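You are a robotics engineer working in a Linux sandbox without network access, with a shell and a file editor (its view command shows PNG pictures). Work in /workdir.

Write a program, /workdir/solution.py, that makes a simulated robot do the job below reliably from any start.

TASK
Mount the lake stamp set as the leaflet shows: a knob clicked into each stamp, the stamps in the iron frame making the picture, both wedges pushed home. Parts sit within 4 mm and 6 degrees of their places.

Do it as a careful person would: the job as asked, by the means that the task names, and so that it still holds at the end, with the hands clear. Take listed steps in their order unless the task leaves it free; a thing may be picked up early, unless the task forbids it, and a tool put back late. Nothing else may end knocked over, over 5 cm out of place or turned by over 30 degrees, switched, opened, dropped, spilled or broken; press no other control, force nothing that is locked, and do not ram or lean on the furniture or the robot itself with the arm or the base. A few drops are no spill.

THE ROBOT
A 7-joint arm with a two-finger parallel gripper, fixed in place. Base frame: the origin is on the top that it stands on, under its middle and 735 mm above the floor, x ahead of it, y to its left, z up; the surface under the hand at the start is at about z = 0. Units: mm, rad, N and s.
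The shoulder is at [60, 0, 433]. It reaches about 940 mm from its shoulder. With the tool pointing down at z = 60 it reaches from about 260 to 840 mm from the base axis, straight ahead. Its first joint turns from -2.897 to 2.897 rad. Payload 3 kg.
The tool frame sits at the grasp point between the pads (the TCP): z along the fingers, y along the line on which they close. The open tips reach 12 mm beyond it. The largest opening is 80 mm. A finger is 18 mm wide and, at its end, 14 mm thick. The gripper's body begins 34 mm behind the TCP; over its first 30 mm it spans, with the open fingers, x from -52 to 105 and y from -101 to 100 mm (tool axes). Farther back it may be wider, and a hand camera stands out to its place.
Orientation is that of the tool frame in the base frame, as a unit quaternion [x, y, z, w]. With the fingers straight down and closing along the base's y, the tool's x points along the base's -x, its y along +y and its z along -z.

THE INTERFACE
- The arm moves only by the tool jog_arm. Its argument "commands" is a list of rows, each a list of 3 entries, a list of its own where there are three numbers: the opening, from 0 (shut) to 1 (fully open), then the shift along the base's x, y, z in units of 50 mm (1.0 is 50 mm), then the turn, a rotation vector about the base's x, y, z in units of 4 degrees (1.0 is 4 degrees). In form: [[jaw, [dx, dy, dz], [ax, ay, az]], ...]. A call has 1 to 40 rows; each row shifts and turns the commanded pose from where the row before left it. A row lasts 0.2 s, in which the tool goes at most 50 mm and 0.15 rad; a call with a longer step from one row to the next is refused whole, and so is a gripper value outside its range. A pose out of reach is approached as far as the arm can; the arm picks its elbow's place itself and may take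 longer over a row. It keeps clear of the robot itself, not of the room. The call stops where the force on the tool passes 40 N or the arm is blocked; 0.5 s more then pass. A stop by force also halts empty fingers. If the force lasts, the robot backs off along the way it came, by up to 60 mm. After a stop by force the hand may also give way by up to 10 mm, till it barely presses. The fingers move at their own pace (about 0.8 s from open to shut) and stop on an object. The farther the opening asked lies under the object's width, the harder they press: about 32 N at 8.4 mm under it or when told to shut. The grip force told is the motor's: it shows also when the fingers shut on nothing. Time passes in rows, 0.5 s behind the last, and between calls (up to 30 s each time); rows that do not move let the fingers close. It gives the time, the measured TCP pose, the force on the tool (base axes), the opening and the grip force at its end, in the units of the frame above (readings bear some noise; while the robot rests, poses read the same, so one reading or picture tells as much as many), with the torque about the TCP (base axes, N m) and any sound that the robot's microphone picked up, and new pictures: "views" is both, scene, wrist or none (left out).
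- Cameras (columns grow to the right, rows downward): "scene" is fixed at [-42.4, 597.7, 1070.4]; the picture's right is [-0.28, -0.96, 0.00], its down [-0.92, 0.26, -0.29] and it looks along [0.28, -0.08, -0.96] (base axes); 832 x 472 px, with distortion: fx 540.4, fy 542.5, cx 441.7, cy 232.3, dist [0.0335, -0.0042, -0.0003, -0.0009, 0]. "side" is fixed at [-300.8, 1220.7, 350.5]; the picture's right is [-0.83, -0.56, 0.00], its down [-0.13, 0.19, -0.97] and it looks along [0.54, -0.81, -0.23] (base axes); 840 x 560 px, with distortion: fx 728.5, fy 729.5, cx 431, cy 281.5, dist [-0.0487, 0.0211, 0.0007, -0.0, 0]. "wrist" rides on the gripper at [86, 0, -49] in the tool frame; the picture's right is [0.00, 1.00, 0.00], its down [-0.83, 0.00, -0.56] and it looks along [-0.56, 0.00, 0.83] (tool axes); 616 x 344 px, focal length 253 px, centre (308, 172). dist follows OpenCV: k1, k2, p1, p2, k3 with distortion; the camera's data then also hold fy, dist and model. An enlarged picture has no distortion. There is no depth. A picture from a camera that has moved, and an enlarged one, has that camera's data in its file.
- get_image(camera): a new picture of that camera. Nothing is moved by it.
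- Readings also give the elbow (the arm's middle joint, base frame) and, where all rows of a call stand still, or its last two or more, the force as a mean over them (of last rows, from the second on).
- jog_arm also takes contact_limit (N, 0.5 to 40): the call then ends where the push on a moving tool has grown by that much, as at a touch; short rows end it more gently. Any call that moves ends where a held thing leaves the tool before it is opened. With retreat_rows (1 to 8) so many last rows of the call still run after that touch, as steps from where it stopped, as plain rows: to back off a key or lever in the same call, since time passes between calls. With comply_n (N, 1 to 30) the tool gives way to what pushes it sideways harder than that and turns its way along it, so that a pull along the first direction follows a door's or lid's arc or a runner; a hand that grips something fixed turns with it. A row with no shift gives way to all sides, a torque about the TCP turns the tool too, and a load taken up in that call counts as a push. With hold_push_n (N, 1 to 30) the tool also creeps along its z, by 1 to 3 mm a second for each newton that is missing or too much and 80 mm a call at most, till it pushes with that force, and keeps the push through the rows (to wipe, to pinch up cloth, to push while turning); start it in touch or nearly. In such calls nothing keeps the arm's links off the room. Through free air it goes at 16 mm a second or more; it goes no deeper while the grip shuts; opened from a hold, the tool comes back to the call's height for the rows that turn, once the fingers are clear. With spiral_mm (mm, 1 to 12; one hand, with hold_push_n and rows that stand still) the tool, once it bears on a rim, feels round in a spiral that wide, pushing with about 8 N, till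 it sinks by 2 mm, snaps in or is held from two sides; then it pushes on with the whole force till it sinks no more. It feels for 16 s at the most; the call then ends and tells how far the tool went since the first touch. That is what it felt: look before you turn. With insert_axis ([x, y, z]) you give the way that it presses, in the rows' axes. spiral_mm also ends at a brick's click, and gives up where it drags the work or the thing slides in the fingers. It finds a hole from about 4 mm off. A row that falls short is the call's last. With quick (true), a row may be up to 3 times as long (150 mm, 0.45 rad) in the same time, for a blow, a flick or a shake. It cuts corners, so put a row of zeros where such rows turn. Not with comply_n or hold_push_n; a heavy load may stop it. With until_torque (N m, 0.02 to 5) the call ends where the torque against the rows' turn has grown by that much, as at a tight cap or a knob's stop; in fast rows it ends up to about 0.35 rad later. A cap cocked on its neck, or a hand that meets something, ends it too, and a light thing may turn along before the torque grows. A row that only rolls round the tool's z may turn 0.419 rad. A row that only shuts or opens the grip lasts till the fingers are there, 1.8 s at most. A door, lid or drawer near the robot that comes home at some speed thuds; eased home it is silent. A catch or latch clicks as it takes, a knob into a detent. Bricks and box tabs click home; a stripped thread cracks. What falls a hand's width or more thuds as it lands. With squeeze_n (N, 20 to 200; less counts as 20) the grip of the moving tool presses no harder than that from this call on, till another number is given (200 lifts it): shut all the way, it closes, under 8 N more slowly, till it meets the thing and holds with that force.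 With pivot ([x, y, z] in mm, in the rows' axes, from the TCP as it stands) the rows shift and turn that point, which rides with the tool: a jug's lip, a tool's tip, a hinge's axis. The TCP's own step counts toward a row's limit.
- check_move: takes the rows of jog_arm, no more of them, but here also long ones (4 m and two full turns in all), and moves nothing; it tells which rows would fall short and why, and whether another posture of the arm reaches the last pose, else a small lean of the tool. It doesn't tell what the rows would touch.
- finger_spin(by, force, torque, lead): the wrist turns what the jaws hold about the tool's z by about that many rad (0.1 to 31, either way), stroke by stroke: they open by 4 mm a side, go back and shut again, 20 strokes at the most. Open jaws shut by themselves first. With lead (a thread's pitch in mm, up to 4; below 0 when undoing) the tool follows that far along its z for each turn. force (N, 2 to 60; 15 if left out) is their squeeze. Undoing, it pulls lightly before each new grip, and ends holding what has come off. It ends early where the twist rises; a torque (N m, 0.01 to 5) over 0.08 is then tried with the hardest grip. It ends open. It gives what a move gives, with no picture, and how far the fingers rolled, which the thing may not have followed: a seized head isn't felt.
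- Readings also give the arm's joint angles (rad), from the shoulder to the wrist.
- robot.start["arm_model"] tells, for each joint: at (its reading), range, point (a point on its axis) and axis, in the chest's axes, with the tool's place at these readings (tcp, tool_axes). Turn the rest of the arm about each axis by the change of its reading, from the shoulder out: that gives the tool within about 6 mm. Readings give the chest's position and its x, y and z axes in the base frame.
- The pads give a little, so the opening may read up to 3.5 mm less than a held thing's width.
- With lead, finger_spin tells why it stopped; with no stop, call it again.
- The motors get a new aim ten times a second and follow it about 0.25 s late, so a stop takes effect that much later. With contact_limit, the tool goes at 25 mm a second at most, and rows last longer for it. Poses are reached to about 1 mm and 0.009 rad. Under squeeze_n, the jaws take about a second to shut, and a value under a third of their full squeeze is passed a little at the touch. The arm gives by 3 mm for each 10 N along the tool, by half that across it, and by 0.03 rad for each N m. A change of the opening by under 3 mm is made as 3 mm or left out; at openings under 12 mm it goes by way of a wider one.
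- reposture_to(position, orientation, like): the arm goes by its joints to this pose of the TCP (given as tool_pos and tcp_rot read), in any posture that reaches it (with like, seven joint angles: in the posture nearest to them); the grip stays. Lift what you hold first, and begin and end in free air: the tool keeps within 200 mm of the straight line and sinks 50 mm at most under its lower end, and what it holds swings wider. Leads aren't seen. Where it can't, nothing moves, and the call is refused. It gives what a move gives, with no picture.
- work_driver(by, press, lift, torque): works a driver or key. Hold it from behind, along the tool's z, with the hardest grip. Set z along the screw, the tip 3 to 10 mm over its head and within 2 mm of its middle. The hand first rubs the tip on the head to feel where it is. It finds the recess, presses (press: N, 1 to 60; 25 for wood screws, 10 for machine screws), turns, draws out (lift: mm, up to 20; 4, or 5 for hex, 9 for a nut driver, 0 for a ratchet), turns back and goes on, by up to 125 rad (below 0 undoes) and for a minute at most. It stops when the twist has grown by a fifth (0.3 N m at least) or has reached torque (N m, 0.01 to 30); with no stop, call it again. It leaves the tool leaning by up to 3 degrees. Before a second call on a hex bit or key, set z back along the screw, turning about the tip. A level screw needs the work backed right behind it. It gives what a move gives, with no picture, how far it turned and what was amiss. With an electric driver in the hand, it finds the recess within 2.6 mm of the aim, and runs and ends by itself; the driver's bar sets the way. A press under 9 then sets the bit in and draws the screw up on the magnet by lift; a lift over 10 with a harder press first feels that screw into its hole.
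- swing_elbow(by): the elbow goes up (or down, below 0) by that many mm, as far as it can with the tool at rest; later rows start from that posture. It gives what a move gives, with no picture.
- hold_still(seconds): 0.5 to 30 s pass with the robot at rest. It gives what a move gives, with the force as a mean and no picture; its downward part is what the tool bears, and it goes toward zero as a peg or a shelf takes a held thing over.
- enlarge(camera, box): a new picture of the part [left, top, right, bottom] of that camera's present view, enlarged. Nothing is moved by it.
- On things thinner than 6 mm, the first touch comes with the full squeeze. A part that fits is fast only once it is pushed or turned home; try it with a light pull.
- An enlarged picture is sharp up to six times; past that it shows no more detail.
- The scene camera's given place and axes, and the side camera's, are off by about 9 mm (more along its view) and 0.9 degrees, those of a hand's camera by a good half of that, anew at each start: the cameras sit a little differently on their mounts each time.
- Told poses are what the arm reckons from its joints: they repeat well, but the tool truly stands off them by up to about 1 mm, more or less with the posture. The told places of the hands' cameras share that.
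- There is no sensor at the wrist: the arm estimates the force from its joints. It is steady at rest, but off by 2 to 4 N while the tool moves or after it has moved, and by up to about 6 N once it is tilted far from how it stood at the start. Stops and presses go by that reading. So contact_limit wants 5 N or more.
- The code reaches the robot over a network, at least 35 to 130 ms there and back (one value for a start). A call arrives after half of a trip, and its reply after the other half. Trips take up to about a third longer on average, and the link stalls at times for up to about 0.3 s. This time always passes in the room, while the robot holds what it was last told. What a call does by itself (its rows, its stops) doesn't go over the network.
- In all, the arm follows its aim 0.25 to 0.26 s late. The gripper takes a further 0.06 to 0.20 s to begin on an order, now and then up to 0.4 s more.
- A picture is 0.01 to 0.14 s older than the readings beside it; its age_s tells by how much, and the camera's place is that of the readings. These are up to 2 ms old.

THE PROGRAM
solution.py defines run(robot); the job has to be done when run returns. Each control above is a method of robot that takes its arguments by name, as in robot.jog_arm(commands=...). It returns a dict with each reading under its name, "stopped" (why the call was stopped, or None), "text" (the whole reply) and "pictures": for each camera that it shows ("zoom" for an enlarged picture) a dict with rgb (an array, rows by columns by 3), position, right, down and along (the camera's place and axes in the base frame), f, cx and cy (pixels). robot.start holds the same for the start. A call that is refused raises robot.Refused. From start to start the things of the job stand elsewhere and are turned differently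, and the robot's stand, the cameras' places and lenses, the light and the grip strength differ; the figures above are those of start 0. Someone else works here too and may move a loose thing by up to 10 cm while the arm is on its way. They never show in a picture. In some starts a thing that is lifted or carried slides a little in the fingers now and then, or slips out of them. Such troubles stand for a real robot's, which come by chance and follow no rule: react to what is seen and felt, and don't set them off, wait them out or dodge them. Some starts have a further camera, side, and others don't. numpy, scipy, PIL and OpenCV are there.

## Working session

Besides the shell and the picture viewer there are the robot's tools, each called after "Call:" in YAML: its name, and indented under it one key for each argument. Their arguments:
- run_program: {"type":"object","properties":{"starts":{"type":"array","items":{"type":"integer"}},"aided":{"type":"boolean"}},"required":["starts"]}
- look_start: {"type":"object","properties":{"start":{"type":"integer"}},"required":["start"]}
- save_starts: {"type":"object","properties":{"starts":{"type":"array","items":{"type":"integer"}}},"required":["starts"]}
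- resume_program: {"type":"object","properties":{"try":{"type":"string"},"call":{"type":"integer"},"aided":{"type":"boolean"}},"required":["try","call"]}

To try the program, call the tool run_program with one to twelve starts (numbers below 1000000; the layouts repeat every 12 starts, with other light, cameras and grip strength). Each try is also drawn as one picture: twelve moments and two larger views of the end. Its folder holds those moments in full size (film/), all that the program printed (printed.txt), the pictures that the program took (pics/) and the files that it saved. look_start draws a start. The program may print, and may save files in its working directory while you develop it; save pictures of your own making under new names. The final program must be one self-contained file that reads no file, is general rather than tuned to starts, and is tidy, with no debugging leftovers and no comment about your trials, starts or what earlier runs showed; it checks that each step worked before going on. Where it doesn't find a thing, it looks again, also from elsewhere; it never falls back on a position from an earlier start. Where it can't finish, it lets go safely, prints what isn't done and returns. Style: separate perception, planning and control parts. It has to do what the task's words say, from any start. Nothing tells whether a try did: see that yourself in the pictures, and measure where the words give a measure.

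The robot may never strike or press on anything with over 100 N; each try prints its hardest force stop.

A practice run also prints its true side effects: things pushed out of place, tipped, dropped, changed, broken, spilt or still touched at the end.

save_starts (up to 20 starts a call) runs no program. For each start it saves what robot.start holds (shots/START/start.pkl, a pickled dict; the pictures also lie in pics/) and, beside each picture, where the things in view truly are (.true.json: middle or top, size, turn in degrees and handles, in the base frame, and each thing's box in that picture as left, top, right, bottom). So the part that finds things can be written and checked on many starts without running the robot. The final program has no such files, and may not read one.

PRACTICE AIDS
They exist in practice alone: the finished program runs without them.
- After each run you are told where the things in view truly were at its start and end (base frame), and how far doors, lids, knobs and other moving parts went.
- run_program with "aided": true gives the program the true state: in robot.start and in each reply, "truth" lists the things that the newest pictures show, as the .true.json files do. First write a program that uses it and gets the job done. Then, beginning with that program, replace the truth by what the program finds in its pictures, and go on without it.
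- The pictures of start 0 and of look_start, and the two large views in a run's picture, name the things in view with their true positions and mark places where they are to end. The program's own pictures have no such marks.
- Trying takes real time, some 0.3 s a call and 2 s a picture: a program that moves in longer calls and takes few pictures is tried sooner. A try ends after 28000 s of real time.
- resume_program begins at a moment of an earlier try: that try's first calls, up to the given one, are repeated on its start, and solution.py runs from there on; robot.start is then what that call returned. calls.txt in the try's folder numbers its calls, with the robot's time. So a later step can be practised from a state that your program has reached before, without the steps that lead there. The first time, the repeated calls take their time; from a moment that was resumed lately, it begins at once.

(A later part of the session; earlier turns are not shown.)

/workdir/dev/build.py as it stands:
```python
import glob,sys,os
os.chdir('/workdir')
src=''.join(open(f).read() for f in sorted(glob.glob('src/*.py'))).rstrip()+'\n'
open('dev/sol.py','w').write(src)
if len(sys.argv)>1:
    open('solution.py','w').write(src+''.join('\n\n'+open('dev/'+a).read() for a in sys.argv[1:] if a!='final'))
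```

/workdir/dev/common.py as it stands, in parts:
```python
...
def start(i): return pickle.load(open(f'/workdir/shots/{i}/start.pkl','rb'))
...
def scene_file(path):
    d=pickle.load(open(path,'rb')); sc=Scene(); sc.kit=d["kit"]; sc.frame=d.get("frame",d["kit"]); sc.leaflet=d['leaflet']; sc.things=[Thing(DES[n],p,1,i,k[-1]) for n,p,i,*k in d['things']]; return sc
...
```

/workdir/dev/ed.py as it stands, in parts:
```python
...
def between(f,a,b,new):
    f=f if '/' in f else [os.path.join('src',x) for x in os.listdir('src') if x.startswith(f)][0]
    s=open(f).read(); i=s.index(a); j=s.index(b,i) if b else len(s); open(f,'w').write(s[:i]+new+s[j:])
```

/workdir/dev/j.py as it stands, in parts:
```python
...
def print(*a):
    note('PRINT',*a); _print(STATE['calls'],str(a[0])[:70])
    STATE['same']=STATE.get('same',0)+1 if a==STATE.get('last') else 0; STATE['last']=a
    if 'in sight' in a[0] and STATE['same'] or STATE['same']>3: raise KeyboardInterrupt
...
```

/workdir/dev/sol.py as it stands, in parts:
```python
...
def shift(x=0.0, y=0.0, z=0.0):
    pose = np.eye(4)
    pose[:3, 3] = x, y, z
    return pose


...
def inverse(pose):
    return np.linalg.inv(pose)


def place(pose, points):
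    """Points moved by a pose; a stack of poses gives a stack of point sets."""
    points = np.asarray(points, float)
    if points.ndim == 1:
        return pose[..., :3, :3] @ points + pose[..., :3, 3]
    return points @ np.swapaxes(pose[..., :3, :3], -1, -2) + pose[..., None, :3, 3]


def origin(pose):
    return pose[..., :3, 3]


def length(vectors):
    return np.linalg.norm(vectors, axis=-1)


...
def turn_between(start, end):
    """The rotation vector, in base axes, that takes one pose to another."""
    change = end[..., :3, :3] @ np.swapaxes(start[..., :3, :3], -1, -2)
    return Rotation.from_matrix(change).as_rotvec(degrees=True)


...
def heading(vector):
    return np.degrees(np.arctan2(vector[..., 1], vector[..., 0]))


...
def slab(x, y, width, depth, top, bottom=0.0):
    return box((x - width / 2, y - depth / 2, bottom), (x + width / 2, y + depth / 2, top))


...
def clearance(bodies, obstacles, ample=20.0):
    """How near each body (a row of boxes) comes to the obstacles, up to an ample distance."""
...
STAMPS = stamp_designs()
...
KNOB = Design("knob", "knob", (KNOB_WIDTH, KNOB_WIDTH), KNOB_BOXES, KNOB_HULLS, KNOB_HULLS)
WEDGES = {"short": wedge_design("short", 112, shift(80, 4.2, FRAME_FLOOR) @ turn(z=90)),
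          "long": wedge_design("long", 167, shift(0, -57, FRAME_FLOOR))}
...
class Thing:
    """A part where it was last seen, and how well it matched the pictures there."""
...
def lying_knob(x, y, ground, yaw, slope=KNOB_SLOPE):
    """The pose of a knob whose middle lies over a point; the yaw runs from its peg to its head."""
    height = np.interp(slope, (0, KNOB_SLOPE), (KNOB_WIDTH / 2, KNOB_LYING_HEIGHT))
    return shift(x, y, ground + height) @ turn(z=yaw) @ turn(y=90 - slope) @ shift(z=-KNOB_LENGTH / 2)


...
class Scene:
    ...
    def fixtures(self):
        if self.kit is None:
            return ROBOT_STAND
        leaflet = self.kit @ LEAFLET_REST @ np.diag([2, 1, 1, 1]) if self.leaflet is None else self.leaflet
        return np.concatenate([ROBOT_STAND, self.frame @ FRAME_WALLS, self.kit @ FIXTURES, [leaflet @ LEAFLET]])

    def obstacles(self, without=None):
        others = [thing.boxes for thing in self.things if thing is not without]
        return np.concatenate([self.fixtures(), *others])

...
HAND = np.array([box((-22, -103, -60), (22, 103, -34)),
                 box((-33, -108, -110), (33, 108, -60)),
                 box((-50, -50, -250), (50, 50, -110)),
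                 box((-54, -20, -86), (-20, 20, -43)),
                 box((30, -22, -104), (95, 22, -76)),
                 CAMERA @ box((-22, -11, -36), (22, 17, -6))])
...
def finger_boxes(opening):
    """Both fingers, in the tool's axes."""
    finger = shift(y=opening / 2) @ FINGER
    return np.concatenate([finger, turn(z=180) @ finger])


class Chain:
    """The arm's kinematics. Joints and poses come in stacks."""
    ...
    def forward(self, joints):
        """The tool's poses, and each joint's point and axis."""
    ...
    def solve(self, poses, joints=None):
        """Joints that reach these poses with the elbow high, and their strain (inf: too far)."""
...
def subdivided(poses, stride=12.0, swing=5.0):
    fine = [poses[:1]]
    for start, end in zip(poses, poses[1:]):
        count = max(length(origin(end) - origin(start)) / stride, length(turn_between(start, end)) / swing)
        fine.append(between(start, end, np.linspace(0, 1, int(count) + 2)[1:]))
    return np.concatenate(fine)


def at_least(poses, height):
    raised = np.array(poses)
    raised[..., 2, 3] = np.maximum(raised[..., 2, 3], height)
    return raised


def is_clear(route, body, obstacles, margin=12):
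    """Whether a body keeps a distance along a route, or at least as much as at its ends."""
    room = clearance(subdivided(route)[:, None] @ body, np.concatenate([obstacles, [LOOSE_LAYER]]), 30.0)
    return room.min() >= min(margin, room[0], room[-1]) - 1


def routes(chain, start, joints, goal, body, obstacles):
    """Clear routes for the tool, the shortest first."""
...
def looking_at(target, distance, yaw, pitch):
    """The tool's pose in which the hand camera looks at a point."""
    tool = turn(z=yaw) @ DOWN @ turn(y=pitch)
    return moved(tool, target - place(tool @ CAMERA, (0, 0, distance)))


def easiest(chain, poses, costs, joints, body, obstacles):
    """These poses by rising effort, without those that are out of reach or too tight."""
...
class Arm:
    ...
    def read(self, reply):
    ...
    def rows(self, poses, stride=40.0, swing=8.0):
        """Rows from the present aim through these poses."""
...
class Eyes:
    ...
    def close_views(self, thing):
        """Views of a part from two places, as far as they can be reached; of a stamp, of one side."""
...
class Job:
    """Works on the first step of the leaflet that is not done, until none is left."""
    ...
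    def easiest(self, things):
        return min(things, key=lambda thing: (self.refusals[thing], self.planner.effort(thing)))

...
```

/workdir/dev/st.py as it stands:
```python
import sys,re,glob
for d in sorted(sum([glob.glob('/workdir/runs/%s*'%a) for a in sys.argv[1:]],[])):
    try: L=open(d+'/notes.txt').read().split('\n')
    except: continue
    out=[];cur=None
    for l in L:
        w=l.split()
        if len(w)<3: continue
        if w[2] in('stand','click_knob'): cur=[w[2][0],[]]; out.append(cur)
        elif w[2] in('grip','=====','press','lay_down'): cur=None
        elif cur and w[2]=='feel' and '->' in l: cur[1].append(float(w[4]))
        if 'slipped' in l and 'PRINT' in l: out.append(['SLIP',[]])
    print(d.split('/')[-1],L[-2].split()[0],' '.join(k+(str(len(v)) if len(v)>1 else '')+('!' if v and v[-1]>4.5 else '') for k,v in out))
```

View /workdir/runs/027_start45/film.png

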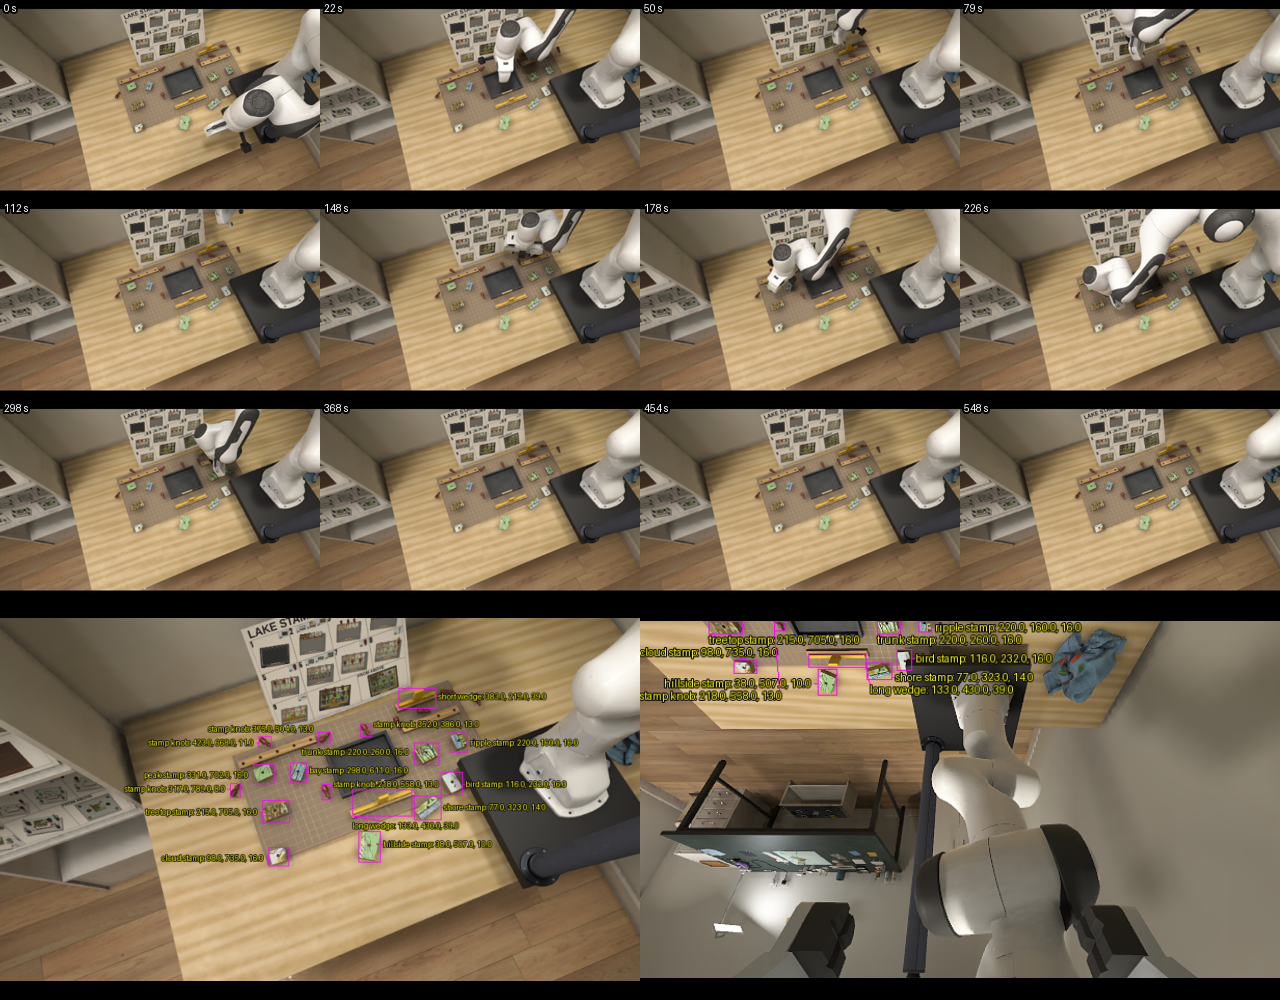

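```bash
cd /workdir && grep -n -m1 -B32 -A22 'draw_out' runs/027_start45/notes.txt | cut -c1-180; awk '$1>=160 && $1<=260' runs/027_start45/notes.txt | grep -v -e accept -e ' fit ' | head -80 | cut -c1-160; ls runs/027_start45 runs/027_start45/pics | head -30
```

```text
45- 123  200.5   fit settled knob m0.81 at [-358.9   61.6    7.4] tilt 81.0 moved [ 0. -0. -0.] 0.0 err [ 0.  -0.2  0.1] tt 81 #24
46- 123  200.5   fit settled knob m0.74 at [-358.7   61.7    8.5] tilt 90.0 moved [ 0.2 -0.2 -0. ] 0.1 err [ 0.2 -0.4  1.2] tt 81 #25
47- 123  200.5   accept True knob m0.81 at [-358.9   61.6    7.4] tilt 81 err [ 0.  -0.2  0.1] tt 81
48- 129  213.4   fit inspect treetop m0.95 at [-274.7  -40.7   15.3] tilt 0.4 moved [ 0.5 -0.2  1.6] 1.0 err [-0.4 -0.1  0.1] tt 0 #26
49- 129  213.4   fit settled treetop m0.94 at [-274.7  -40.7   16. ] tilt 0.0 moved [ 0. -0. -0.] 0.0 err [-0.4 -0.1  0.7] tt 0 #27
50- 129  213.4   accept True treetop m0.94 at [-274.7  -40.7   16. ] tilt 0 err [-0.4 -0.1  0.7] tt 0
51- 135  222.9   fit inspect cloud m0.94 at [-304.6 -157.7   15.3] tilt 0.7 moved [-0.5  0.5  1.4] 0.6 err [-0.4  0.1  0.1] tt 0 #28
52- 135  222.9   fit settled cloud m0.94 at [-304.4 -157.7   16. ] tilt 0.0 moved [ 0.  -0.2 -0. ] 0.2 err [-0.4 -0.2  0.7] tt 0 #29
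53- 135  222.9   accept True cloud m0.94 at [-304.4 -157.7   16. ] tilt 0 err [-0.4 -0.2  0.7] tt 0
54- 141  230.9   fit inspect knob m0.90 at [-128.   -37.7   13. ] tilt 79.7 moved [-1.5  0.9 -0.4] 6.5 err [-0.8  0.1  0.7] tt 81 #30
55- 141  230.9   fit settled knob m0.89 at [-128.   -37.6   13.4] tilt 81.0 moved [ 0.1  0.  -0. ] 0.2 err [-0.7  0.1  1.1] tt 81 #31
56- 141  230.9   fit settled knob m0.82 at [-127.8  -37.7   14.5] tilt 90.0 moved [ 0.  -0.2 -0. ] 1.0 err [-0.8 -0.1  2.2] tt 81 #32
57- 141  230.9   accept True knob m0.89 at [-128.   -37.6   13.4] tilt 81 err [-0.7  0.1  1.1] tt 81
58- 147  241.8   fit inspect hillside m0.95 at [ -76.2 -216.5    9.5] tilt 0.3 moved [ 1.3 -1.8 -4.2] 0.6 err [ 0.3 -0.3  0.3] tt 0 #33
59- 147  241.8   fit settled hillside m0.94 at [ -76.1 -216.6   10. ] tilt 0.0 moved [-0.1 -0.1 -0. ] 0.0 err [ 0.2 -0.4  0.7] tt 0 #34
60- 147  241.8   accept True hillside m0.94 at [ -76.1 -216.6   10. ] tilt 0 err [ 0.2 -0.4  0.7] tt 0
61- 153  253.3   fit inspect shore m0.97 at [ 107.9 -177.4   13.3] tilt 10.3 moved [ 0.8  0.2 -0.2] 5.7 err [-0.  -0.4  0.1] tt 10 #35
62- 153  253.3   fit settled shore m0.65 at [ 107.8 -179.2   10. ] tilt 0.0 moved [-1.9  0.1  0. ] 0.3 err [-1.9 -0.3 -3.3] tt 10 #36
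63- 153  253.3   accept True shore m0.97 at [ 107.9 -177.4   13.3] tilt 10 err [-0.  -0.4  0.1] tt 10
64- 160  271.1   fit inspect bird m0.94 at [ 198.5 -138.4   15. ] tilt 0.6 moved [0.2 1.7 1.1] 1.6 err [-0.3 -0.1 -0.3] tt 0 #37
65- 160  271.1   fit settled bird m0.90 at [ 197.8 -138.4   16. ] tilt 0.0 moved [ 0.   0.7 -0. ] 0.4 err [-0.2  0.6  0.7] tt 0 #38
66- 160  271.1   accept True bird m0.90 at [ 197.8 -138.4   16. ] tilt 0 err [-0.2  0.6  0.7] tt 0
67- 167  288.8   fit inspect trunk m0.99 at [170.  -34.4  15.5] tilt 0.2 moved [ 0.1 -0.6  1.5] 0.8 err [-0.2  0.1  0.2] tt 0 #39
68- 167  288.8   fit settled trunk m0.97 at [169.9 -34.4  16. ] tilt 0.0 moved [ 0.   0.2 -0. ] 0.0 err [-0.2  0.3  0.7] tt 0 #40
69- 167  288.8   accept True trunk m0.97 at [169.9 -34.4  16. ] tilt 0 err [-0.2  0.3  0.7] tt 0
70- 174  305.3   fit inspect ripple m0.96 at [269.8 -34.2  15.7] tilt 0.9 moved [0.5 0.5 1.6] 1.9 err [-0.2  0.3  0.4] tt 0 #41
71- 174  305.3   fit settled ripple m0.96 at [269.9 -34.2  16. ] tilt 0.0 moved [ 0.  -0.1 -0. ] 0.0 err [-0.2  0.3  0.7] tt 0 #42
72- 174  305.3   accept True ripple m0.96 at [269.9 -34.2  16. ] tilt 0 err [-0.2  0.3  0.7] tt 0
73- 181  322.5   fit inspect knob m0.77 at [388.   71.9   7.1] tilt 77.3 moved [ 0.8  0.6 -0.3] 6.6 #43
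74- 181  322.5   fit settled knob m0.74 at [388.   71.8   7.4] tilt 81.0 moved [-0.1 -0.  -0. ] 0.2 #44
75- 181  322.5   fit settled knob m0.67 at [388.   71.5   8.5] tilt 90.0 moved [-0.3 -0.  -0. ] 0.2 #45
76- 181  322.5   accept True knob m0.74 at [388.   71.8   7.4] tilt 81
77: 181  322.5 draw_out
78- 183  325.2 raise_elbow
79- 184  326.4 change_posture 
80- 185  328.1 draw_out
81- 187  329.6 raise_elbow
82- 188  330.6 change_posture 
83- 189  331.6 draw_out
84- 191  333.2 raise_elbow
85- 192  334.1 change_posture 
86- 193  335.2   accept False knob m0.00 at [-238.9  167.     7.4] tilt 83 err [-0.9  0.6 -2.9] tt 98
87- 193  335.2 overview  
88- 194  337.6 draw_out
89- 196  339.2 raise_elbow
90- 197  340.1 change_posture 
91- 198  341.2 draw_out
92- 200  342.8 raise_elbow
93- 201  343.7 change_posture 
94- 202  344.7 draw_out
95- 205  346.3 raise_elbow
96- 206  347.2 change_posture 
97- 207  348.3   SETBACK in overview the camera cannot be brought there
98- 207  348.3 overview  
99- 208  349.3 draw_out
 181  322.5 draw_out
 183  325.2 raise_elbow
 184  326.4 change_posture 
 185  328.1 draw_out
 187  329.6 raise_elbow
 188  330.6 change_posture 
 189  331.6 draw_out
 191  333.2 raise_elbow
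 192  334.1 change_posture 
 193  335.2 overview  
 194  337.6 draw_out
 196  339.2 raise_elbow
 197  340.1 change_posture 
 198  341.2 draw_out
 200  342.8 raise_elbow
 201  343.7 change_posture 
 202  344.7 draw_out
 205  346.3 raise_elbow
 206  347.2 change_posture 
 207  348.3   SETBACK in overview the camera cannot be brought there
 207  348.3 overview  
 208  349.3 draw_out
 212  350.6 raise_elbow
 213  351.5 change_posture 
 214  352.5 draw_out
 218  353.8 raise_elbow
 219  354.7 change_posture 
 220  355.8 draw_out
 224  357.2 raise_elbow
 225  358.1 change_posture 
 226  359.2   SETBACK in overview the camera cannot be brought there
 226  359.2 overview  
 227  360.4 draw_out
 230  360.4 raise_elbow
 231  361.7 change_posture 
 232  362.9 draw_out
 235  362.9 raise_elbow
 236  364.2 change_posture 
 237  365.4 draw_out
 240  365.4 raise_elbow
 241  366.6 change_posture 
 242  367.8   SETBACK in overview the camera cannot be brought there
 242  367.8 overview  
 243  369.1 draw_out
 246  369.1 raise_elbow
 247  370.4 change_posture 
 248  371.5 draw_out
 251  371.5 raise_elbow
 252  372.8 change_posture 
 253  374.0 draw_out
 256  374.0 raise_elbow
 257  375.2 change_posture 
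 258  376.4   SETBACK in overview the camera cannot be brought there
 258  376.4 overview  
 259  377.6 draw_out
runs/027_start45:
calls.txt
end.pkl
film
film.png
fits.pkl
notes.txt
pics
printed.txt
scene1.pkl
scene2.pkl
scene3.pkl
scene4.pkl
scene5.pkl
scene6.pkl
solution.py

runs/027_start45/pics:
000_scene.json
000_scene.png
000_side.json
000_side.png
000_wrist.json
000_wrist.png
001_scene.json
001_scene.png
006_zoom.json
006_zoom.png
007_wrist.json
007_wrist.png
```

```bash
cd /workdir && cat dev/common.py && sed -n 176,200p runs/027_start45/calls.txt && cat > dev/mk.py <<'EOF'
import pickle,base64,sys
b=base64.b64encode(open(sys.argv[1],'rb').read()).decode()
open('/workdir/dev/embed.py','w').write('''import pickle
SAVED=pickle.loads(base64.b64decode("%s"))
def load(job):
    s=job.scene; s.kit,s.frame,s.leaflet=SAVED['kit'],SAVED['frame'],SAVED['leaflet']; job.eyes.camera=SAVED['camera']
    D={**STAMPS,**WEDGES,'knob':KNOB}
    s.things=[Thing(D[n],p,1.0,i,k) for n,p,i,k in SAVED['things']]
''' % b)
EOF
python3 dev/mk.py runs/027_start45/scene1.pkl
cat > dev/t6.py <<'EOF'
np.set_printoptions(precision=2,suppress=True,linewidth=200)
def run(robot):
    job=Job(robot); load(job); arm=job.arm
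    print('pose',arm.pose,'joints',arm.joints)
    cf=arm.can_follow
    def can(poses):
        t=robot.check_move(commands=arm.rows(poses,stride=1000,swing=90))['text']; print('check',len(poses),t[:400]); return "would fall short" not in t
    arm.can_follow=can
    tv=job.pilot.travel
    def travel(goal,*o):
        print('travel from',origin(arm.pose),arm.joints,'to',origin(goal),goal[:3,2],job.pilot.chain.solve(goal[None])); pickle.dump((arm.pose,arm.joints,goal),open('g%d.pkl'%len(N),'wb')); N.append(1)
        return tv(goal,*o)
    N=[]
    job.pilot.travel=travel
    k=Thing(KNOB,job.scene.kit@lying_knob(-238.9,167,0,-32+90))
    print(len(job.eyes.close_views(k)))
    print('pose',arm.pose,'joints',arm.joints)
EOF
python3 dev/build.py embed.py t6.py
```

```text
import sys,pickle,glob,json,time
from sol import *
np.set_printoptions(precision=2,suppress=True,linewidth=170)
def start(i): return pickle.load(open(f'/workdir/shots/{i}/start.pkl','rb'))
def truth(i):
    seen={}
    for f in glob.glob(f'/workdir/shots/{i}/pics/*.true.json'):
        for t in json.load(open(f))['things']: seen[(t['name'],tuple(t['centre']))]=t
    return list(seen.values())
def true_kit(i):
    w=[t for t in truth(i%12) if t['name']=='long wedge'][0]
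    return shift(*w['centre'][:2])@turn(z=w['yaw'])@shift(0,122)
def draw(im,view,solids,col=(255,0,255),k=1):
    for s in solids:
        h=cv2.convexHull(view.project(s).astype('f4')); cv2.polylines(im,[np.round(((h+.5)*k-.5)*16).astype('i4')],True,col,1,cv2.LINE_AA,4)
def tile(ims,n,name='/workdir/dev/a.png',w=None):
    if w: ims=[cv2.resize(i,(w,int(w*ims[0].shape[0]/ims[0].shape[1])),interpolation=cv2.INTER_AREA) for i in ims]
    ims=list(ims)
    while len(ims)%n: ims.append(ims[0]*0)
    cv2.imwrite(name,np.vstack([np.hstack(ims[k:k+n]) for k in range(0,len(ims),n)])[...,::-1].clip(0,255).astype('u1'))
RUNS={0:'010_start0',6:'010_start6',**{i:f'011_start{i}' for i in (13,14,15,16,17,19,20,21,22,23)}}
def log(i): return pickle.load(open(f'/workdir/runs/{RUNS[i]}/log.pkl','rb'))
DES={**STAMPS,**WEDGES,'knob':KNOB}
def scene_of(i):
    kit,th=pickle.load(open('/workdir/dev/scenes.pkl','rb'))[i]; sc=Scene(); sc.kit=kit; sc.things=[Thing(DES[n],p,m) for n,p,m in th]; return sc
def wire(im,v,b,col=(255,0,255),k=1):
    c=corners(b)
    for i in range(8):
        for j in range(i):
            if bin(i^j).count('1')==1:
                p=np.linspace(c[i],c[j],60); ok=((p-origin(v.pose))@v.pose[:3,2])>20; u=v.project(p)[ok]
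                if len(u)>1: cv2.polylines(im,[np.round(((u+.5)*k-.5)*16).clip(-1e6,1e6).astype('i4')],False,col,1,cv2.LINE_AA,4)
def scene_file(path):
    d=pickle.load(open(path,'rb')); sc=Scene(); sc.kit=d["kit"]; sc.frame=d.get("frame",d["kit"]); sc.leaflet=d['leaflet']; sc.things=[Thing(DES[n],p,1,i,k[-1]) for n,p,i,*k in d['things']]; return sc
def scene_of(i): return scene_file(f'/workdir/runs/012_start{i}/scene.pkl')
def fits(run): return pickle.load(open(f'/workdir/runs/{run}/fits.pkl','rb'))
def views(e): return [View(dict(v,rgb=cv2.imdecode(v['jpg'],1)),v['pose'],v['screens'].astype(float)) for v in e['views']]
def others(e): return [Thing(DES[n],p) for n,p in e['others']]
def overlay(e,pose=None,guess=False):
    out=[]
    for v in views(e):
        im=v.rgb.astype('u1').copy()
        if guess: draw(im,v,Thing(DES[e['name']],e['guess']).hulls,(255,255,255))
        draw(im,v,Thing(DES[e['name']],e['pose'] if pose is None else pose).hulls,(0,255,255)); cv2.putText(im,'%s %s %.2f'%(e['who'],e['name'],e['match']),(5,22),0,.8,(255,255,0),2); out.append(im)
    return out
176 314.5 s jog_arm
177 316.0 s jog_arm
178 316.1 s enlarge
179 316.4 s check_move
180 322.5 s jog_arm
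181 322.6 s enlarge
182 323.6 s check_move
183 325.2 s jog_arm
184 326.4 s swing_elbow
185 328.1 s jog_arm
186 328.3 s check_move
187 329.6 s jog_arm
188 330.6 s swing_elbow
189 331.6 s jog_arm
190 331.9 s check_move
191 333.2 s jog_arm
192 334.1 s swing_elbow
193 335.2 s jog_arm
194 337.6 s jog_arm
195 337.9 s check_move
196 339.2 s jog_arm
197 340.1 s swing_elbow
198 341.2 s jog_arm
199 341.4 s check_move
200 342.8 s jog_arm
```

Call:
resume_program:
  try: "027_start45"
  call: 181
  aided: true

```text
start 45: the program ran to its end; ended at 334 s after 12 calls; force stops 0; side effects: none; picture: runs/028_start45/film.png
truly, at the start (base frame, mm): treetop stamp middle [215.0, 705.0, 16.0], turned -90.0 degrees; cloud stamp middle [98.0, 735.0, 16.0], turned 87.0 degrees; bird stamp middle [116.0, 232.0, 16.0], turned 4.0 degrees; trunk stamp middle [220.0, 260.0, 16.0], turned -82.0 degrees; hillside stamp middle [38.0, 507.0, 10.0], turned -32.0 degrees; peak stamp middle [331.0, 702.0, 16.0], turned -175.0 degrees; ripple stamp middle [220.0, 160.0, 16.0], turned -180.0 degrees; shore stamp middle [77.0, 323.0, 14.0], turned -74.0 degrees; bay stamp middle [298.0, 611.0, 16.0], turned -38.0 degrees; short wedge middle [383.0, 215.0, 39.0], turned -90.0 degrees; long wedge middle [133.0, 430.0, 39.0], turned -90.0 degrees; stamp knob middle [218.0, 558.0, 13.0], turned -114.0 degrees; stamp knob middle [317.0, 789.0, 8.0], turned 85.0 degrees; stamp knob middle [352.0, 386.0, 13.0], turned -110.0 degrees; stamp knob middle [375.0, 504.0, 13.0], turned -5.0 degrees; stamp knob middle [423.0, 668.0, 11.0], turned -32.0 degrees
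truly, at the end (base frame, mm): treetop stamp middle [215.0, 705.0, 16.0], turned -90.0 degrees; cloud stamp middle [98.0, 735.0, 16.0], turned 87.0 degrees; bird stamp middle [116.0, 232.0, 16.0], turned 4.0 degrees; trunk stamp middle [220.0, 260.0, 16.0], turned -82.0 degrees; hillside stamp middle [38.0, 507.0, 10.0], turned -32.0 degrees; peak stamp middle [331.0, 702.0, 16.0], turned -175.0 degrees; ripple stamp middle [220.0, 160.0, 16.0], turned -180.0 degrees; shore stamp middle [77.0, 323.0, 14.0], turned -74.0 degrees; bay stamp middle [298.0, 611.0, 16.0], turned -38.0 degrees; short wedge middle [383.0, 215.0, 39.0], turned -90.0 degrees; long wedge middle [133.0, 430.0, 39.0], turned -90.0 degrees; stamp knob middle [218.0, 558.0, 13.0], turned -114.0 degrees; stamp knob middle [317.0, 789.0, 8.0], turned 85.0 degrees; stamp knob middle [352.0, 386.0, 13.0], turned -110.0 degrees; stamp knob middle [375.0, 504.0, 13.0], turned -5.0 degrees; stamp knob middle [423.0, 668.0, 11.0], turned -32.0 degrees
pose [[  0.91  -0.    -0.42 370.9 ]
 [ -0.    -1.     0.    41.4 ]
 [ -0.42   0.    -0.91  90.4 ]
 [  0.     0.     0.     1.  ]] joints [-0.54  0.5   0.52  2.62 -0.46  0.58 -2.72]
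travel from [370.9  41.4  90.4] [-0.54  0.5   0.52  2.62 -0.46  0.58 -2.72] to [401.73 680.5  101.16] [ 0.3  -0.17 -0.94] (array([[ 1.24,  1.21, -0.11,  1.  , -0.29,  1.01, -1.26]]), array([0.04]))
check 1 every row is in reach
travel from [476.2  53.3 319.7] [-0.4   0.03  0.51  2.3   0.04  1.25 -3.05] to [401.68 658.43 101.16] [ 0.3   0.17 -0.94] (array([[ 1.23,  0.99, -0.16,  1.53, -0.22,  0.35, -2.3 ]]), array([0.04]))
check 1 every row is in reach
travel from [476.4  52.9 419.1] [-0.39 -0.12  0.48  2.17  0.09  1.51 -3.09] to [398.75 669.47 101.16] [ 0.34 -0.   -0.94] (array([[ 1.26,  1.06, -0.15,  1.34, -0.32,  0.64, -1.7 ]]), array([0.05]))
check 1 every row is in reach
0
pose [[  0.91  -0.    -0.42 477.5 ]
 [ -0.    -1.     0.    53.5 ]
 [ -0.42   0.    -0.91 519.2 ]
 [  0.     0.     0.     1.  ]] joints [-0.38 -0.16  0.45  1.96  0.09  1.76 -3.09]
```

```bash
cd /workdir/dev && ls ../runs/028_start45 && cat > _t.py <<'EOF'
from common import *
sc=scene_file('/workdir/runs/027_start45/scene1.pkl'); ch=Chain(start(9))
print('kit',sc.kit[:3,3],heading(sc.kit[:3,0]),'leaflet',place(inverse(sc.kit),origin(sc.leaflet)))
body=np.concatenate([HAND,finger_boxes(80)]); obs=sc.obstacles()
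for g in range(3):
    st,j,goal=pickle.load(open(f'/workdir/runs/028_start45/g{g}.pkl','rb'))
    end=ch.solve(goal[None])[0][0]
    count = max(np.abs(end - j).max() / 0.125, length(origin(goal) - origin(st)) / 35)
    swing = ch.forward(np.linspace(j, end, min(int(count), 28) + 2))[0]; swing[0], swing[-1] = st, goal
    swing[:, 2, 3] = np.linspace(st[2, 3], goal[2, 3], len(swing))
    print(origin(swing)[::3].round())
    for h in (0,145,200,270,350,420,500):
        r=subdivided(np.array([st,*at_least(swing,h),goal]))
        room=clearance(r[:,None]@body,obs,30.); i=room.argmin()
        which=[k for k in range(len(obs)) if clearance(r[i][None,None]@body,obs[k:k+1],30)[0]<12]
        print(h,room.min().round(1),room[0],room[-1],origin(r[i]),which)
EOF
python3 _t.py
```

```text
calls.txt
film
film.png
g0.pkl
g1.pkl
g2.pkl
pics
printed.txt
solution.py
kit [254.6  430.07   0.73] -90.13224835619357 leaflet [ 18.   186.31   0.  ]
[[371.  41.  90.]
 [451.  97.  92.]
 [513. 174.  94.]
 [551. 271.  95.]
 [558. 385.  97.]
 [525. 512.  99.]
 [442. 640. 101.]]
0 -116.5 30.0 30.0 [559.3  345.32  96.63] [12, 13]
145 -93.7 30.0 30.0 [559.3  345.32 145.  ] [12, 13]
200 -64.3 30.0 30.0 [558.04 326.26 200.  ] [12, 13]
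270 -43.2 30.0 30.0 [556.79 307.21 270.  ] [12, 13]
350 -43.2 30.0 30.0 [556.79 307.21 350.  ] [12]
420 -43.2 30.0 30.0 [556.79 307.21 420.  ] [12]
500 -43.2 30.0 30.0 [556.79 307.21 500.  ] [12]
[[476.  53. 320.]
 [528. 132. 285.]
 [561. 223. 251.]
 [571. 322. 216.]
 [555. 426. 182.]
 [511. 530. 147.]
 [435. 628. 113.]]
0 -56.7 12.125354324545611 30.0 [570.23 288.27 227.68] [12, 13]
145 -56.7 12.125354324545611 30.0 [570.23 288.27 227.68] [12, 13]
200 -56.7 12.125354324545611 30.0 [570.23 288.27 227.68] [12, 13]
270 -56.7 12.125354324545611 30.0 [570.23 288.27 270.  ] [12, 13]
350 -56.7 12.125354324545611 30.0 [570.23 288.27 350.  ] [12]
420 -56.7 12.125354324545611 30.0 [570.23 288.27 420.  ] [12]
500 -56.7 12.125354324545611 30.0 [570.23 288.27 500.  ] [12]
[[476.  53. 419.]
 [531. 122. 371.]
 [570. 207. 324.]
 [587. 304. 276.]
 [577. 408. 228.]
 [537. 513. 181.]
 [465. 611. 133.]]
0 -74.1 11.986366280053659 30.0 [587.25 304.24 276.03] [12, 13]
145 -74.1 11.986366280053659 30.0 [587.25 304.24 276.03] [12, 13]
200 -74.1 11.986366280053659 30.0 [587.25 304.24 276.03] [12, 13]
270 -74.1 11.986366280053659 30.0 [587.25 304.24 276.03] [12, 13]
350 -74.1 11.986366280053659 30.0 [587.25 304.24 350.  ] [12]
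420 -74.1 11.986366280053659 30.0 [587.25 304.24 420.  ] [12]
500 -74.1 11.986366280053659 30.0 [587.25 304.24 500.  ] [12]
```

```bash
cd /workdir/dev && cat ed.py && cat > _e.py <<'EOF'
from ed import *
between('42','def routes(','def looking_at','''def routes(chain, start, joints, goal, body, obstacles):
    """Clear routes for the tool, the lowest first: on the arc that the joints like, or cutting it."""
    if length(origin(goal) - origin(start)) < 150 and length(turn_between(start, goal)) < 30:
        if is_clear(np.array([start, goal]), body, obstacles):
            yield [goal]
    end = chain.solve(goal[None])[0][0]
    count = max(np.abs(end - joints).max() / 0.125, length(origin(goal) - origin(start)) / 35)
    swing = chain.forward(np.linspace(joints, end, min(int(count), 28) + 2))[0]
    swing[0], swing[-1] = start, goal
    chord = np.linspace(origin(start), origin(goal), len(swing))
    swing[:, 2, 3] = chord[:, 2]
    bulge = origin(swing) - chord
    for share in (1, 0.5, 0, -0.5):
        swing[:, :3, 3] = chord + share * bulge
        for height, margin in ((0, 25), (90, 25), (105, 25), (125, 25), (145, 12), (200, 12), (270, 12), (350, 12),
                               (0, 12)):
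            route = np.array([start, *at_least(swing, height), goal])
            if is_clear(route, body, obstacles, margin):
                yield list(route[1:])


''')
EOF
python3 _e.py && python3 build.py && cat > _t.py <<'EOF'
from common import *
import sys
rng=np.random.default_rng(int(sys.argv[1]))
body=np.concatenate([HAND,finger_boxes(80)])
sc=scene_file('/workdir/runs/027_start45/scene1.pkl'); ch=Chain(start(9)); obs=sc.obstacles()
for g in range(3):
    st,j,goal=pickle.load(open(f'/workdir/runs/028_start45/g{g}.pkl','rb'))
    print([origin(np.array(r)).max(0).round() for r in itertools.islice(routes(ch,st,j,goal,body,obs),2)])
def follows(j,route):
    j=j[None]
    for p in route:
        j,s=ch.solve(p[None],j)
        if not np.isfinite(s[0]): return False
    return True
for run in (45,36,38,40,41):
    sc=scene_file(f'/workdir/runs/027_start{run}/scene1.pkl'); ch=Chain(start(run%12)); obs=sc.obstacles()
    vs=[]
    while len(vs)<14:
        spot=place(sc.kit,(rng.uniform(-400,400),rng.uniform(-250,175),12))
        if clearance(np.array([[shift(*spot)@slab(0,0,20,20,5)]]),sc.fixtures())[0]<2: continue
        stances = list(itertools.product((0, 80), range(0, 360, 30), (-25, -10, 5, 20, 35, 50)))
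        poses=np.array([looking_at(spot,170+m,y,p) for m,y,p in stances])
        c=easiest(ch,poses,rng.uniform(0,4,len(poses)),np.zeros(7),body,obs)
        if len(c): vs.append(c[0])
    bad=0;unf=0;n=0;t=time.time()
    for a in vs:
        for b in vs[:7]:
            if a is b: continue
            j=ch.solve(a[None])[0][0]; n+=1
            rs=list(itertools.islice(routes(ch,a,j,b,body,obs),2))
            if not rs: bad+=1; print('  none',origin(a).round(),origin(b).round())
            elif not any(follows(j,r) for r in rs): unf+=1;  print('  unfollowable',origin(a).round(),origin(b).round())
    print(run,n,bad,unf,round(time.time()-t))
EOF
timeout 550 python3 _t.py 1
```

```text
import os; os.chdir('/workdir')
def sub(f,a,b,n=1):
    f=f if '/' in f else [os.path.join('src',x) for x in os.listdir('src') if x.startswith(f)][0]
    s=open(f).read(); assert a in s,(f,a); open(f,'w').write(s.replace(a,b,n))
def between(f,a,b,new):
    f=f if '/' in f else [os.path.join('src',x) for x in os.listdir('src') if x.startswith(f)][0]
    s=open(f).read(); i=s.index(a); j=s.index(b,i) if b else len(s); open(f,'w').write(s[:i]+new+s[j:])
[array([474., 680., 270.]), array([474., 680., 350.])]
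[array([476., 658., 320.]), array([476., 658., 320.])]
[array([476., 669., 419.]), array([476., 669., 419.])]
45 91 0 0 11
36 91 0 0 13
38 91 0 0 16
40 91 0 0 12
41 91 0 0 16
```

```bash
cd /workdir && grep -n -B22 -A26 'met something over the frame' runs/027_start38/notes.txt | grep -v 'fit settled' | cut -c1-170 | head -70; echo; grep -n -B12 -A14 'missed the cloud' runs/027_start44/notes.txt | grep -v 'fit settled'| cut -c1-170 | head -34
```

```text
654- 977 1772.0 scene 39
655- 977 1772.0 review_frame
656- 984 1781.3   follow (array([-0. ,  0.3,  0. ]), np.float64(-0.07))
657- 984 1781.3   fit review_frame treetop m0.86 at [-51.9  44.2  21. ] tilt 0.0 moved [ 0.6  0.1 -0. ] 0.0 err [-0.3 -0.5  0.6] tt 0 #199
658- 984 1781.3   fit review_frame cloud m0.88 at [ 0.2 44.3 21. ] tilt 0.0 moved [ 0.   0.8 -0. ] 0.1 err [-0.3 -0.6  0.6] tt 0 #200
659- 984 1781.3   fit review_frame bird m0.90 at [47.8 43.2 21. ] tilt 0.0 moved [-0.1  0.7 -0. ] 0.5 err [-0.5 -1.2  0.6] tt 0 #201
660- 984 1781.3   fit review_frame trunk m0.91 at [-59.9   3.9  21. ] tilt 0.0 moved [ 0.6  0.8 -0. ] 0.7 err [ 0.5 -0.4  0.6] tt 0 #202
661- 984 1781.3   fit review_frame hillside m0.86 at [ 1.6  2.6 21. ] tilt 0.0 moved [ 0.4  0.8 -0. ] 0.1 err [-0.  -0.9  0.6] tt 0 #203
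662- 984 1781.3   fit review_frame peak m0.86 at [56.   3.2 21. ] tilt 0.0 moved [ 0.7  0.9 -0. ] 0.1 err [-0.5 -0.3  0.6] tt 0 #204
663- 984 1781.3   fit review_frame ripple m0.73 at [-62.8 -36.1  21. ] tilt 0.0 moved [ 1.5  0.7 -0. ] 0.2 err [ 0.4 -0.5  0.6] tt 0 #205
664- 984 1781.3   fit review_frame shore m0.88 at [ -5.2 -36.9  21. ] tilt 0.0 moved [ 0.3 -0.2 -0. ] 0.6 err [0.5 0.  0.6] tt 0 #206
665- 984 1781.3   fit review_frame bay m0.90 at [ 52.9 -35.9  20.2] tilt 1.3 moved [-0.2 -0.5 -0. ] 0.1 err [ 0.3 -0.1 -0.2] tt 0 #207
666- 984 1781.3 scene 40
667- 984 1781.3 grip short cost 1.6 open 22.0 tilt 0
668- 988 1788.8   fit check short m0.81 at [213.2 128.8  38.9] tilt 0.3 moved [ 0.1  1.5 -0.1] 0.3 err [-0.4  1.2  0.5] tt 0 #208
669- 988 1788.8 feel  
670- 990 1793.9    feel -> 1.1 f [ 0.  -0.5  0.4] w 22.1
671- 991 1795.2   hold w 7.7 of 8.0
672- 992 1796.8 set_wedge 
673- 994 1802.1 feel  
674- 996 1806.1   ! jog_arm stopped in row 9: the force on the tool changed by heard None f [0.6, 1.2, 0.0] w 7.4 at [86.6  4.5 98.6]
675- 996 1806.1    feel -> 3.7 f [0.6 1.2 0. ] w 7.4
676: 997 1807.5   SETBACK in set_wedge the short wedge has met something over the frame
677: 997 1807.5 PRINT short wedge: the short wedge has met something over the frame
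678- 997 1807.5 ===== short wedge
679- 998 1808.5 ===== putting back
680- 998 1808.5 stand
681-1000 1812.1 feel  
682-1002 1817.5   ! jog_arm stopped in row 12: the force on the tool changed b heard None f [-0.4, 0.2, 0.9] w 7.4 at [214.7 129.   77.6]
683-1002 1817.5    feel -> 4.8 f [-0.4  0.2  0.9] w 7.4
684-1010 1830.2   fit inspect short m0.85 at [214.4 129.2  37.3] tilt 0.5 moved [ 1.2  0.6 -1.7] 0.5 err [ 0.  -0.  -1.1] tt 0 #209
686-1010 1830.2   accept True short m0.83 at [214.4 128.9  39. ] tilt 0 err [-0.3 -0.1  0.6] tt 0
687-1010 1830.2 scene 41
688-1010 1830.2 review_frame
689-1017 1842.8   follow (array([-0.1,  0.4,  0. ]), np.float64(-0.02))
690-1017 1842.8   fit review_frame treetop m0.87 at [-52.   44.2  21. ] tilt 0.0 moved [ 0.6  0.2 -0. ] 0.1 err [-0.3 -0.4  0.6] tt 0 #211
691-1017 1842.8   fit review_frame cloud m0.93 at [ 0.2 44.3 21. ] tilt 0.0 moved [ 0.   0.7 -0. ] 0.1 err [-0.3 -0.6  0.6] tt 0 #212
692-1017 1842.8   fit review_frame bird m0.90 at [47.6 43.4 21. ] tilt 0.0 moved [ 0.2  0.9 -0. ] 0.4 err [-0.3 -1.   0.6] tt 0 #213
693-1017 1842.8   fit review_frame trunk m0.94 at [-60.    3.9  21. ] tilt 0.0 moved [ 0.6  0.9 -0. ] 0.5 err [ 0.5 -0.3  0.6] tt 0 #214
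694-1017 1842.8   fit review_frame hillside m0.91 at [ 1.5  2.6 21. ] tilt 0.0 moved [ 0.5  0.8 -0. ] 0.1 err [-0.  -0.8  0.6] tt 0 #215
695-1017 1842.8   fit review_frame peak m0.90 at [56.   3.2 21. ] tilt 0.0 moved [0.7 0.9 0. ] 0.2 err [-0.6 -0.3  0.6] tt 0 #216
696-1017 1842.8   fit review_frame ripple m0.75 at [-62.9 -36.2  21. ] tilt 0.0 moved [ 1.4  0.9 -0. ] 0.1 err [ 0.3 -0.3  0.6] tt 0 #217
697-1017 1842.8   fit review_frame shore m0.92 at [ -5.3 -36.9  21. ] tilt 0.0 moved [ 0.3 -0.1 -0. ] 0.7 err [0.5 0.1 0.6] tt 0 #218
698-1017 1842.8   fit review_frame bay m0.91 at [ 52.7 -35.9  20.2] tilt 1.3 moved [-0.2 -0.3  0. ] 0.1 err [ 0.4  0.1 -0.2] tt 0 #219
699-1017 1842.8 scene 42
700-1017 1842.8 grip short cost 1.7 open 22.0 tilt 0
701-1021 1850.3   fit check short m0.80 at [212.6 128.8  38.9] tilt 0.3 moved [-0.1  1.8 -0.1] 0.3 err [-0.3  1.7  0.5] tt 0 #220
702-1021 1850.3 feel  
703-1023 1855.4    feel -> 1.1 f [1.7 0.6 0.9] w 21.5

92- 213  366.8   fit check_held treetop m0.81 at [-52.4  43.8  79.8] tilt 0.2 moved [-0.1  0.  -0.5] 0.3 err [-1.  -1.4  0. ] tt 0 SLIDE [ 0.4 -1.7 -0.5] #50
93- 213  366.8 feel  
94- 215  372.1    feel -> 0.6 f [ 0.   1.6 -2.9] w 34.2
95- 224  383.2   fit inspect treetop m0.95 at [-53.   43.2  20.3] tilt 0.4 moved [ 0.5  0.5 -0.7] 0.4 err [-0.  -1.7 -0.5] tt 0 #51
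97- 224  383.2   accept True treetop m0.94 at [-52.9  43.4  21. ] tilt 0 err [ 0.  -1.9  0.2] tt 0
98- 224  383.2 ===== cloud stamp
99- 224  383.2 scene 2
100- 224  383.2 grip cloud cost 0.8 open 49.0 tilt 0
101- 228  388.6   fit check cloud m0.97 at [-252.7 -232.4   10. ] tilt 0.0 moved [ 0.5 -0.1 -0. ] 0.3 err [ 1.  -1.4  0.2] tt 0 #53
102- 228  388.6 feel  
103- 230  393.7    feel -> 0.8 f [ 0.2  1.9 -0.9] w 49.3
104: 233  398.2   SETBACK in grip the fingers have missed the cloud stamp
105: 233  398.2 PRINT cloud stamp: the fingers have missed the cloud stamp
106- 233  398.2 ===== cloud stamp
107- 239  408.5   fit inspect cloud m0.32 at [-244.1 -236.6    9. ] tilt 3.8 moved [-9.1 -3.1 -1. ] 3.8 err [ 50.9 -43.5  -0.8] tt 0 #54
109- 239  408.5   accept False cloud m0.32 at [-243.  -236.6   10. ] tilt 0 err [ 50.1 -44.4   0.2] tt 0
110- 239  408.5 search
111- 239  408.5 overview  
112- 249  422.8   fit inspect cloud m0.97 at [-238.  -302.2    9.5] tilt 0.5 moved [-0.1  0.6 -4.1] 1.5 err [ 0.3 -1.4 -0.3] tt 0 #56
114- 249  422.8   accept True cloud m0.96 at [-238.1 -302.1   10. ] tilt 0 err [ 0.4 -1.4  0.2] tt 0
115- 249  422.8 scene 3
116- 249  422.8 review_frame
117- 256  437.0   follow (array([0.1, 0.6, 0. ]), np.float64(0.01))
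118- 256  437.0   fit review_frame treetop m0.93 at [-53.   43.3  21. ] tilt 0.0 moved [ 0.   0.2 -0. ] 0.1 err [ 0.  -1.7  0.2] tt 0 #58
119- 256  437.0 scene 4
```

```bash
cd /workdir/dev && python3 st.py 027 2>&1 | cut -c1-220; grep -h -A1 -e 'press' ../runs/027_start*/notes.txt | grep -c 'False'; grep -h 'final' ../runs/027_start3[6-9]/notes.txt | cut -c12-90 | head -24
```

```text
027_start36 1027 s c s c s c s c s c s c s c s c2 s c
027_start37 1095 s c s c s c s c s c s c2 s SLIP s c s c s c
027_start38 1095 s c s c s c SLIP s c s c s c SLIP s c SLIP s c s c s!
027_start39 1286 s c s c s c s c s c s c SLIP SLIP s c s SLIP s c s c SLIP SLIP
027_start40 1029 s2 c s c s c s c s c s c s c s SLIP s c s c
027_start41 1001 s c s c s c s c s c s c s c s c2 SLIP s c
027_start42 937 s c s c s c s c s c s c s c s c s c
027_start43 1035 s c s3 c s c s c s c s c s c s c s c2
027_start44 1127 s c s c s c SLIP s c s c s c SLIP s c s c s c s c
027_start45 568 
027_start46 1237 SLIP s c s c s c s c s c s c s c s c s c2
027_start47 960 s c s c s c s c s c s c s c s c s c
22
 final treetop [-0.2 -1.2  0. ] [0.  0.  0.1]
 final cloud [ 0.5 -0.1 -0. ] [ 0. -0.  0.]
 final bird [-0.3  0.6 -0. ] [-0.  0. -0.]
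 final trunk [-0.5  0.8 -0. ] [0.  0.  0.7]
 final hillside [-0.1 -1.   0. ] [0.  0.  0.4]
 final peak [-0.6  0.2 -0. ] [ 0.  -0.  -0.2]
 final ripple [ 0.  -0.2  0. ] [ 0.   0.  -0.3]
 final shore [-0.8  0.2 -0.6] [-0.4  0.3  0.2]
 final bay [-1.3  1.  -0. ] [0.  0.  0.3]
 final short [ 0.   0.8 -0. ] [  0.    0.  179.8]
 final long [-1.1  0.1 -0. ] [-0.  -0.   0.4]
 final treetop [-0.6 -1.5 -0. ] [ 0. -0.  0.]
 final cloud [-0.3 -0.7 -0. ] [ 0.  -0.  -0.8]
 final bird [ 0.1  0.1 -0. ] [ 0.  -0.  -0.5]
 final trunk [-0.3 -1.  -0. ] [ 0.   0.  -0.1]
 final hillside [-0.3  0.5 -0. ] [-0. -0. -0.]
 final peak [-0.4  0.5 -0. ] [ 0.  -0.   0.4]
 final ripple [-0.5  1.6 -0. ] [ 0.  0. -0.]
 final shore [-0.9 -0.3 -0. ] [ 0.   0.  -0.7]
 final bay [-0.8  1.  -1.2] [ 0.7 -0.2 -0. ]
 final short [0.2 1.1 0. ] [ 0.   0.  -0.5]
 final long [-1.4  0.7  0. ] [-0.  -0.  -0.6]
 final treetop [ 0.5  0.4 -0. ] [ 0.  -0.   0.4]
 final cloud [ 0.2  1.  -0. ] [ 0.   0.  -0.6]
```

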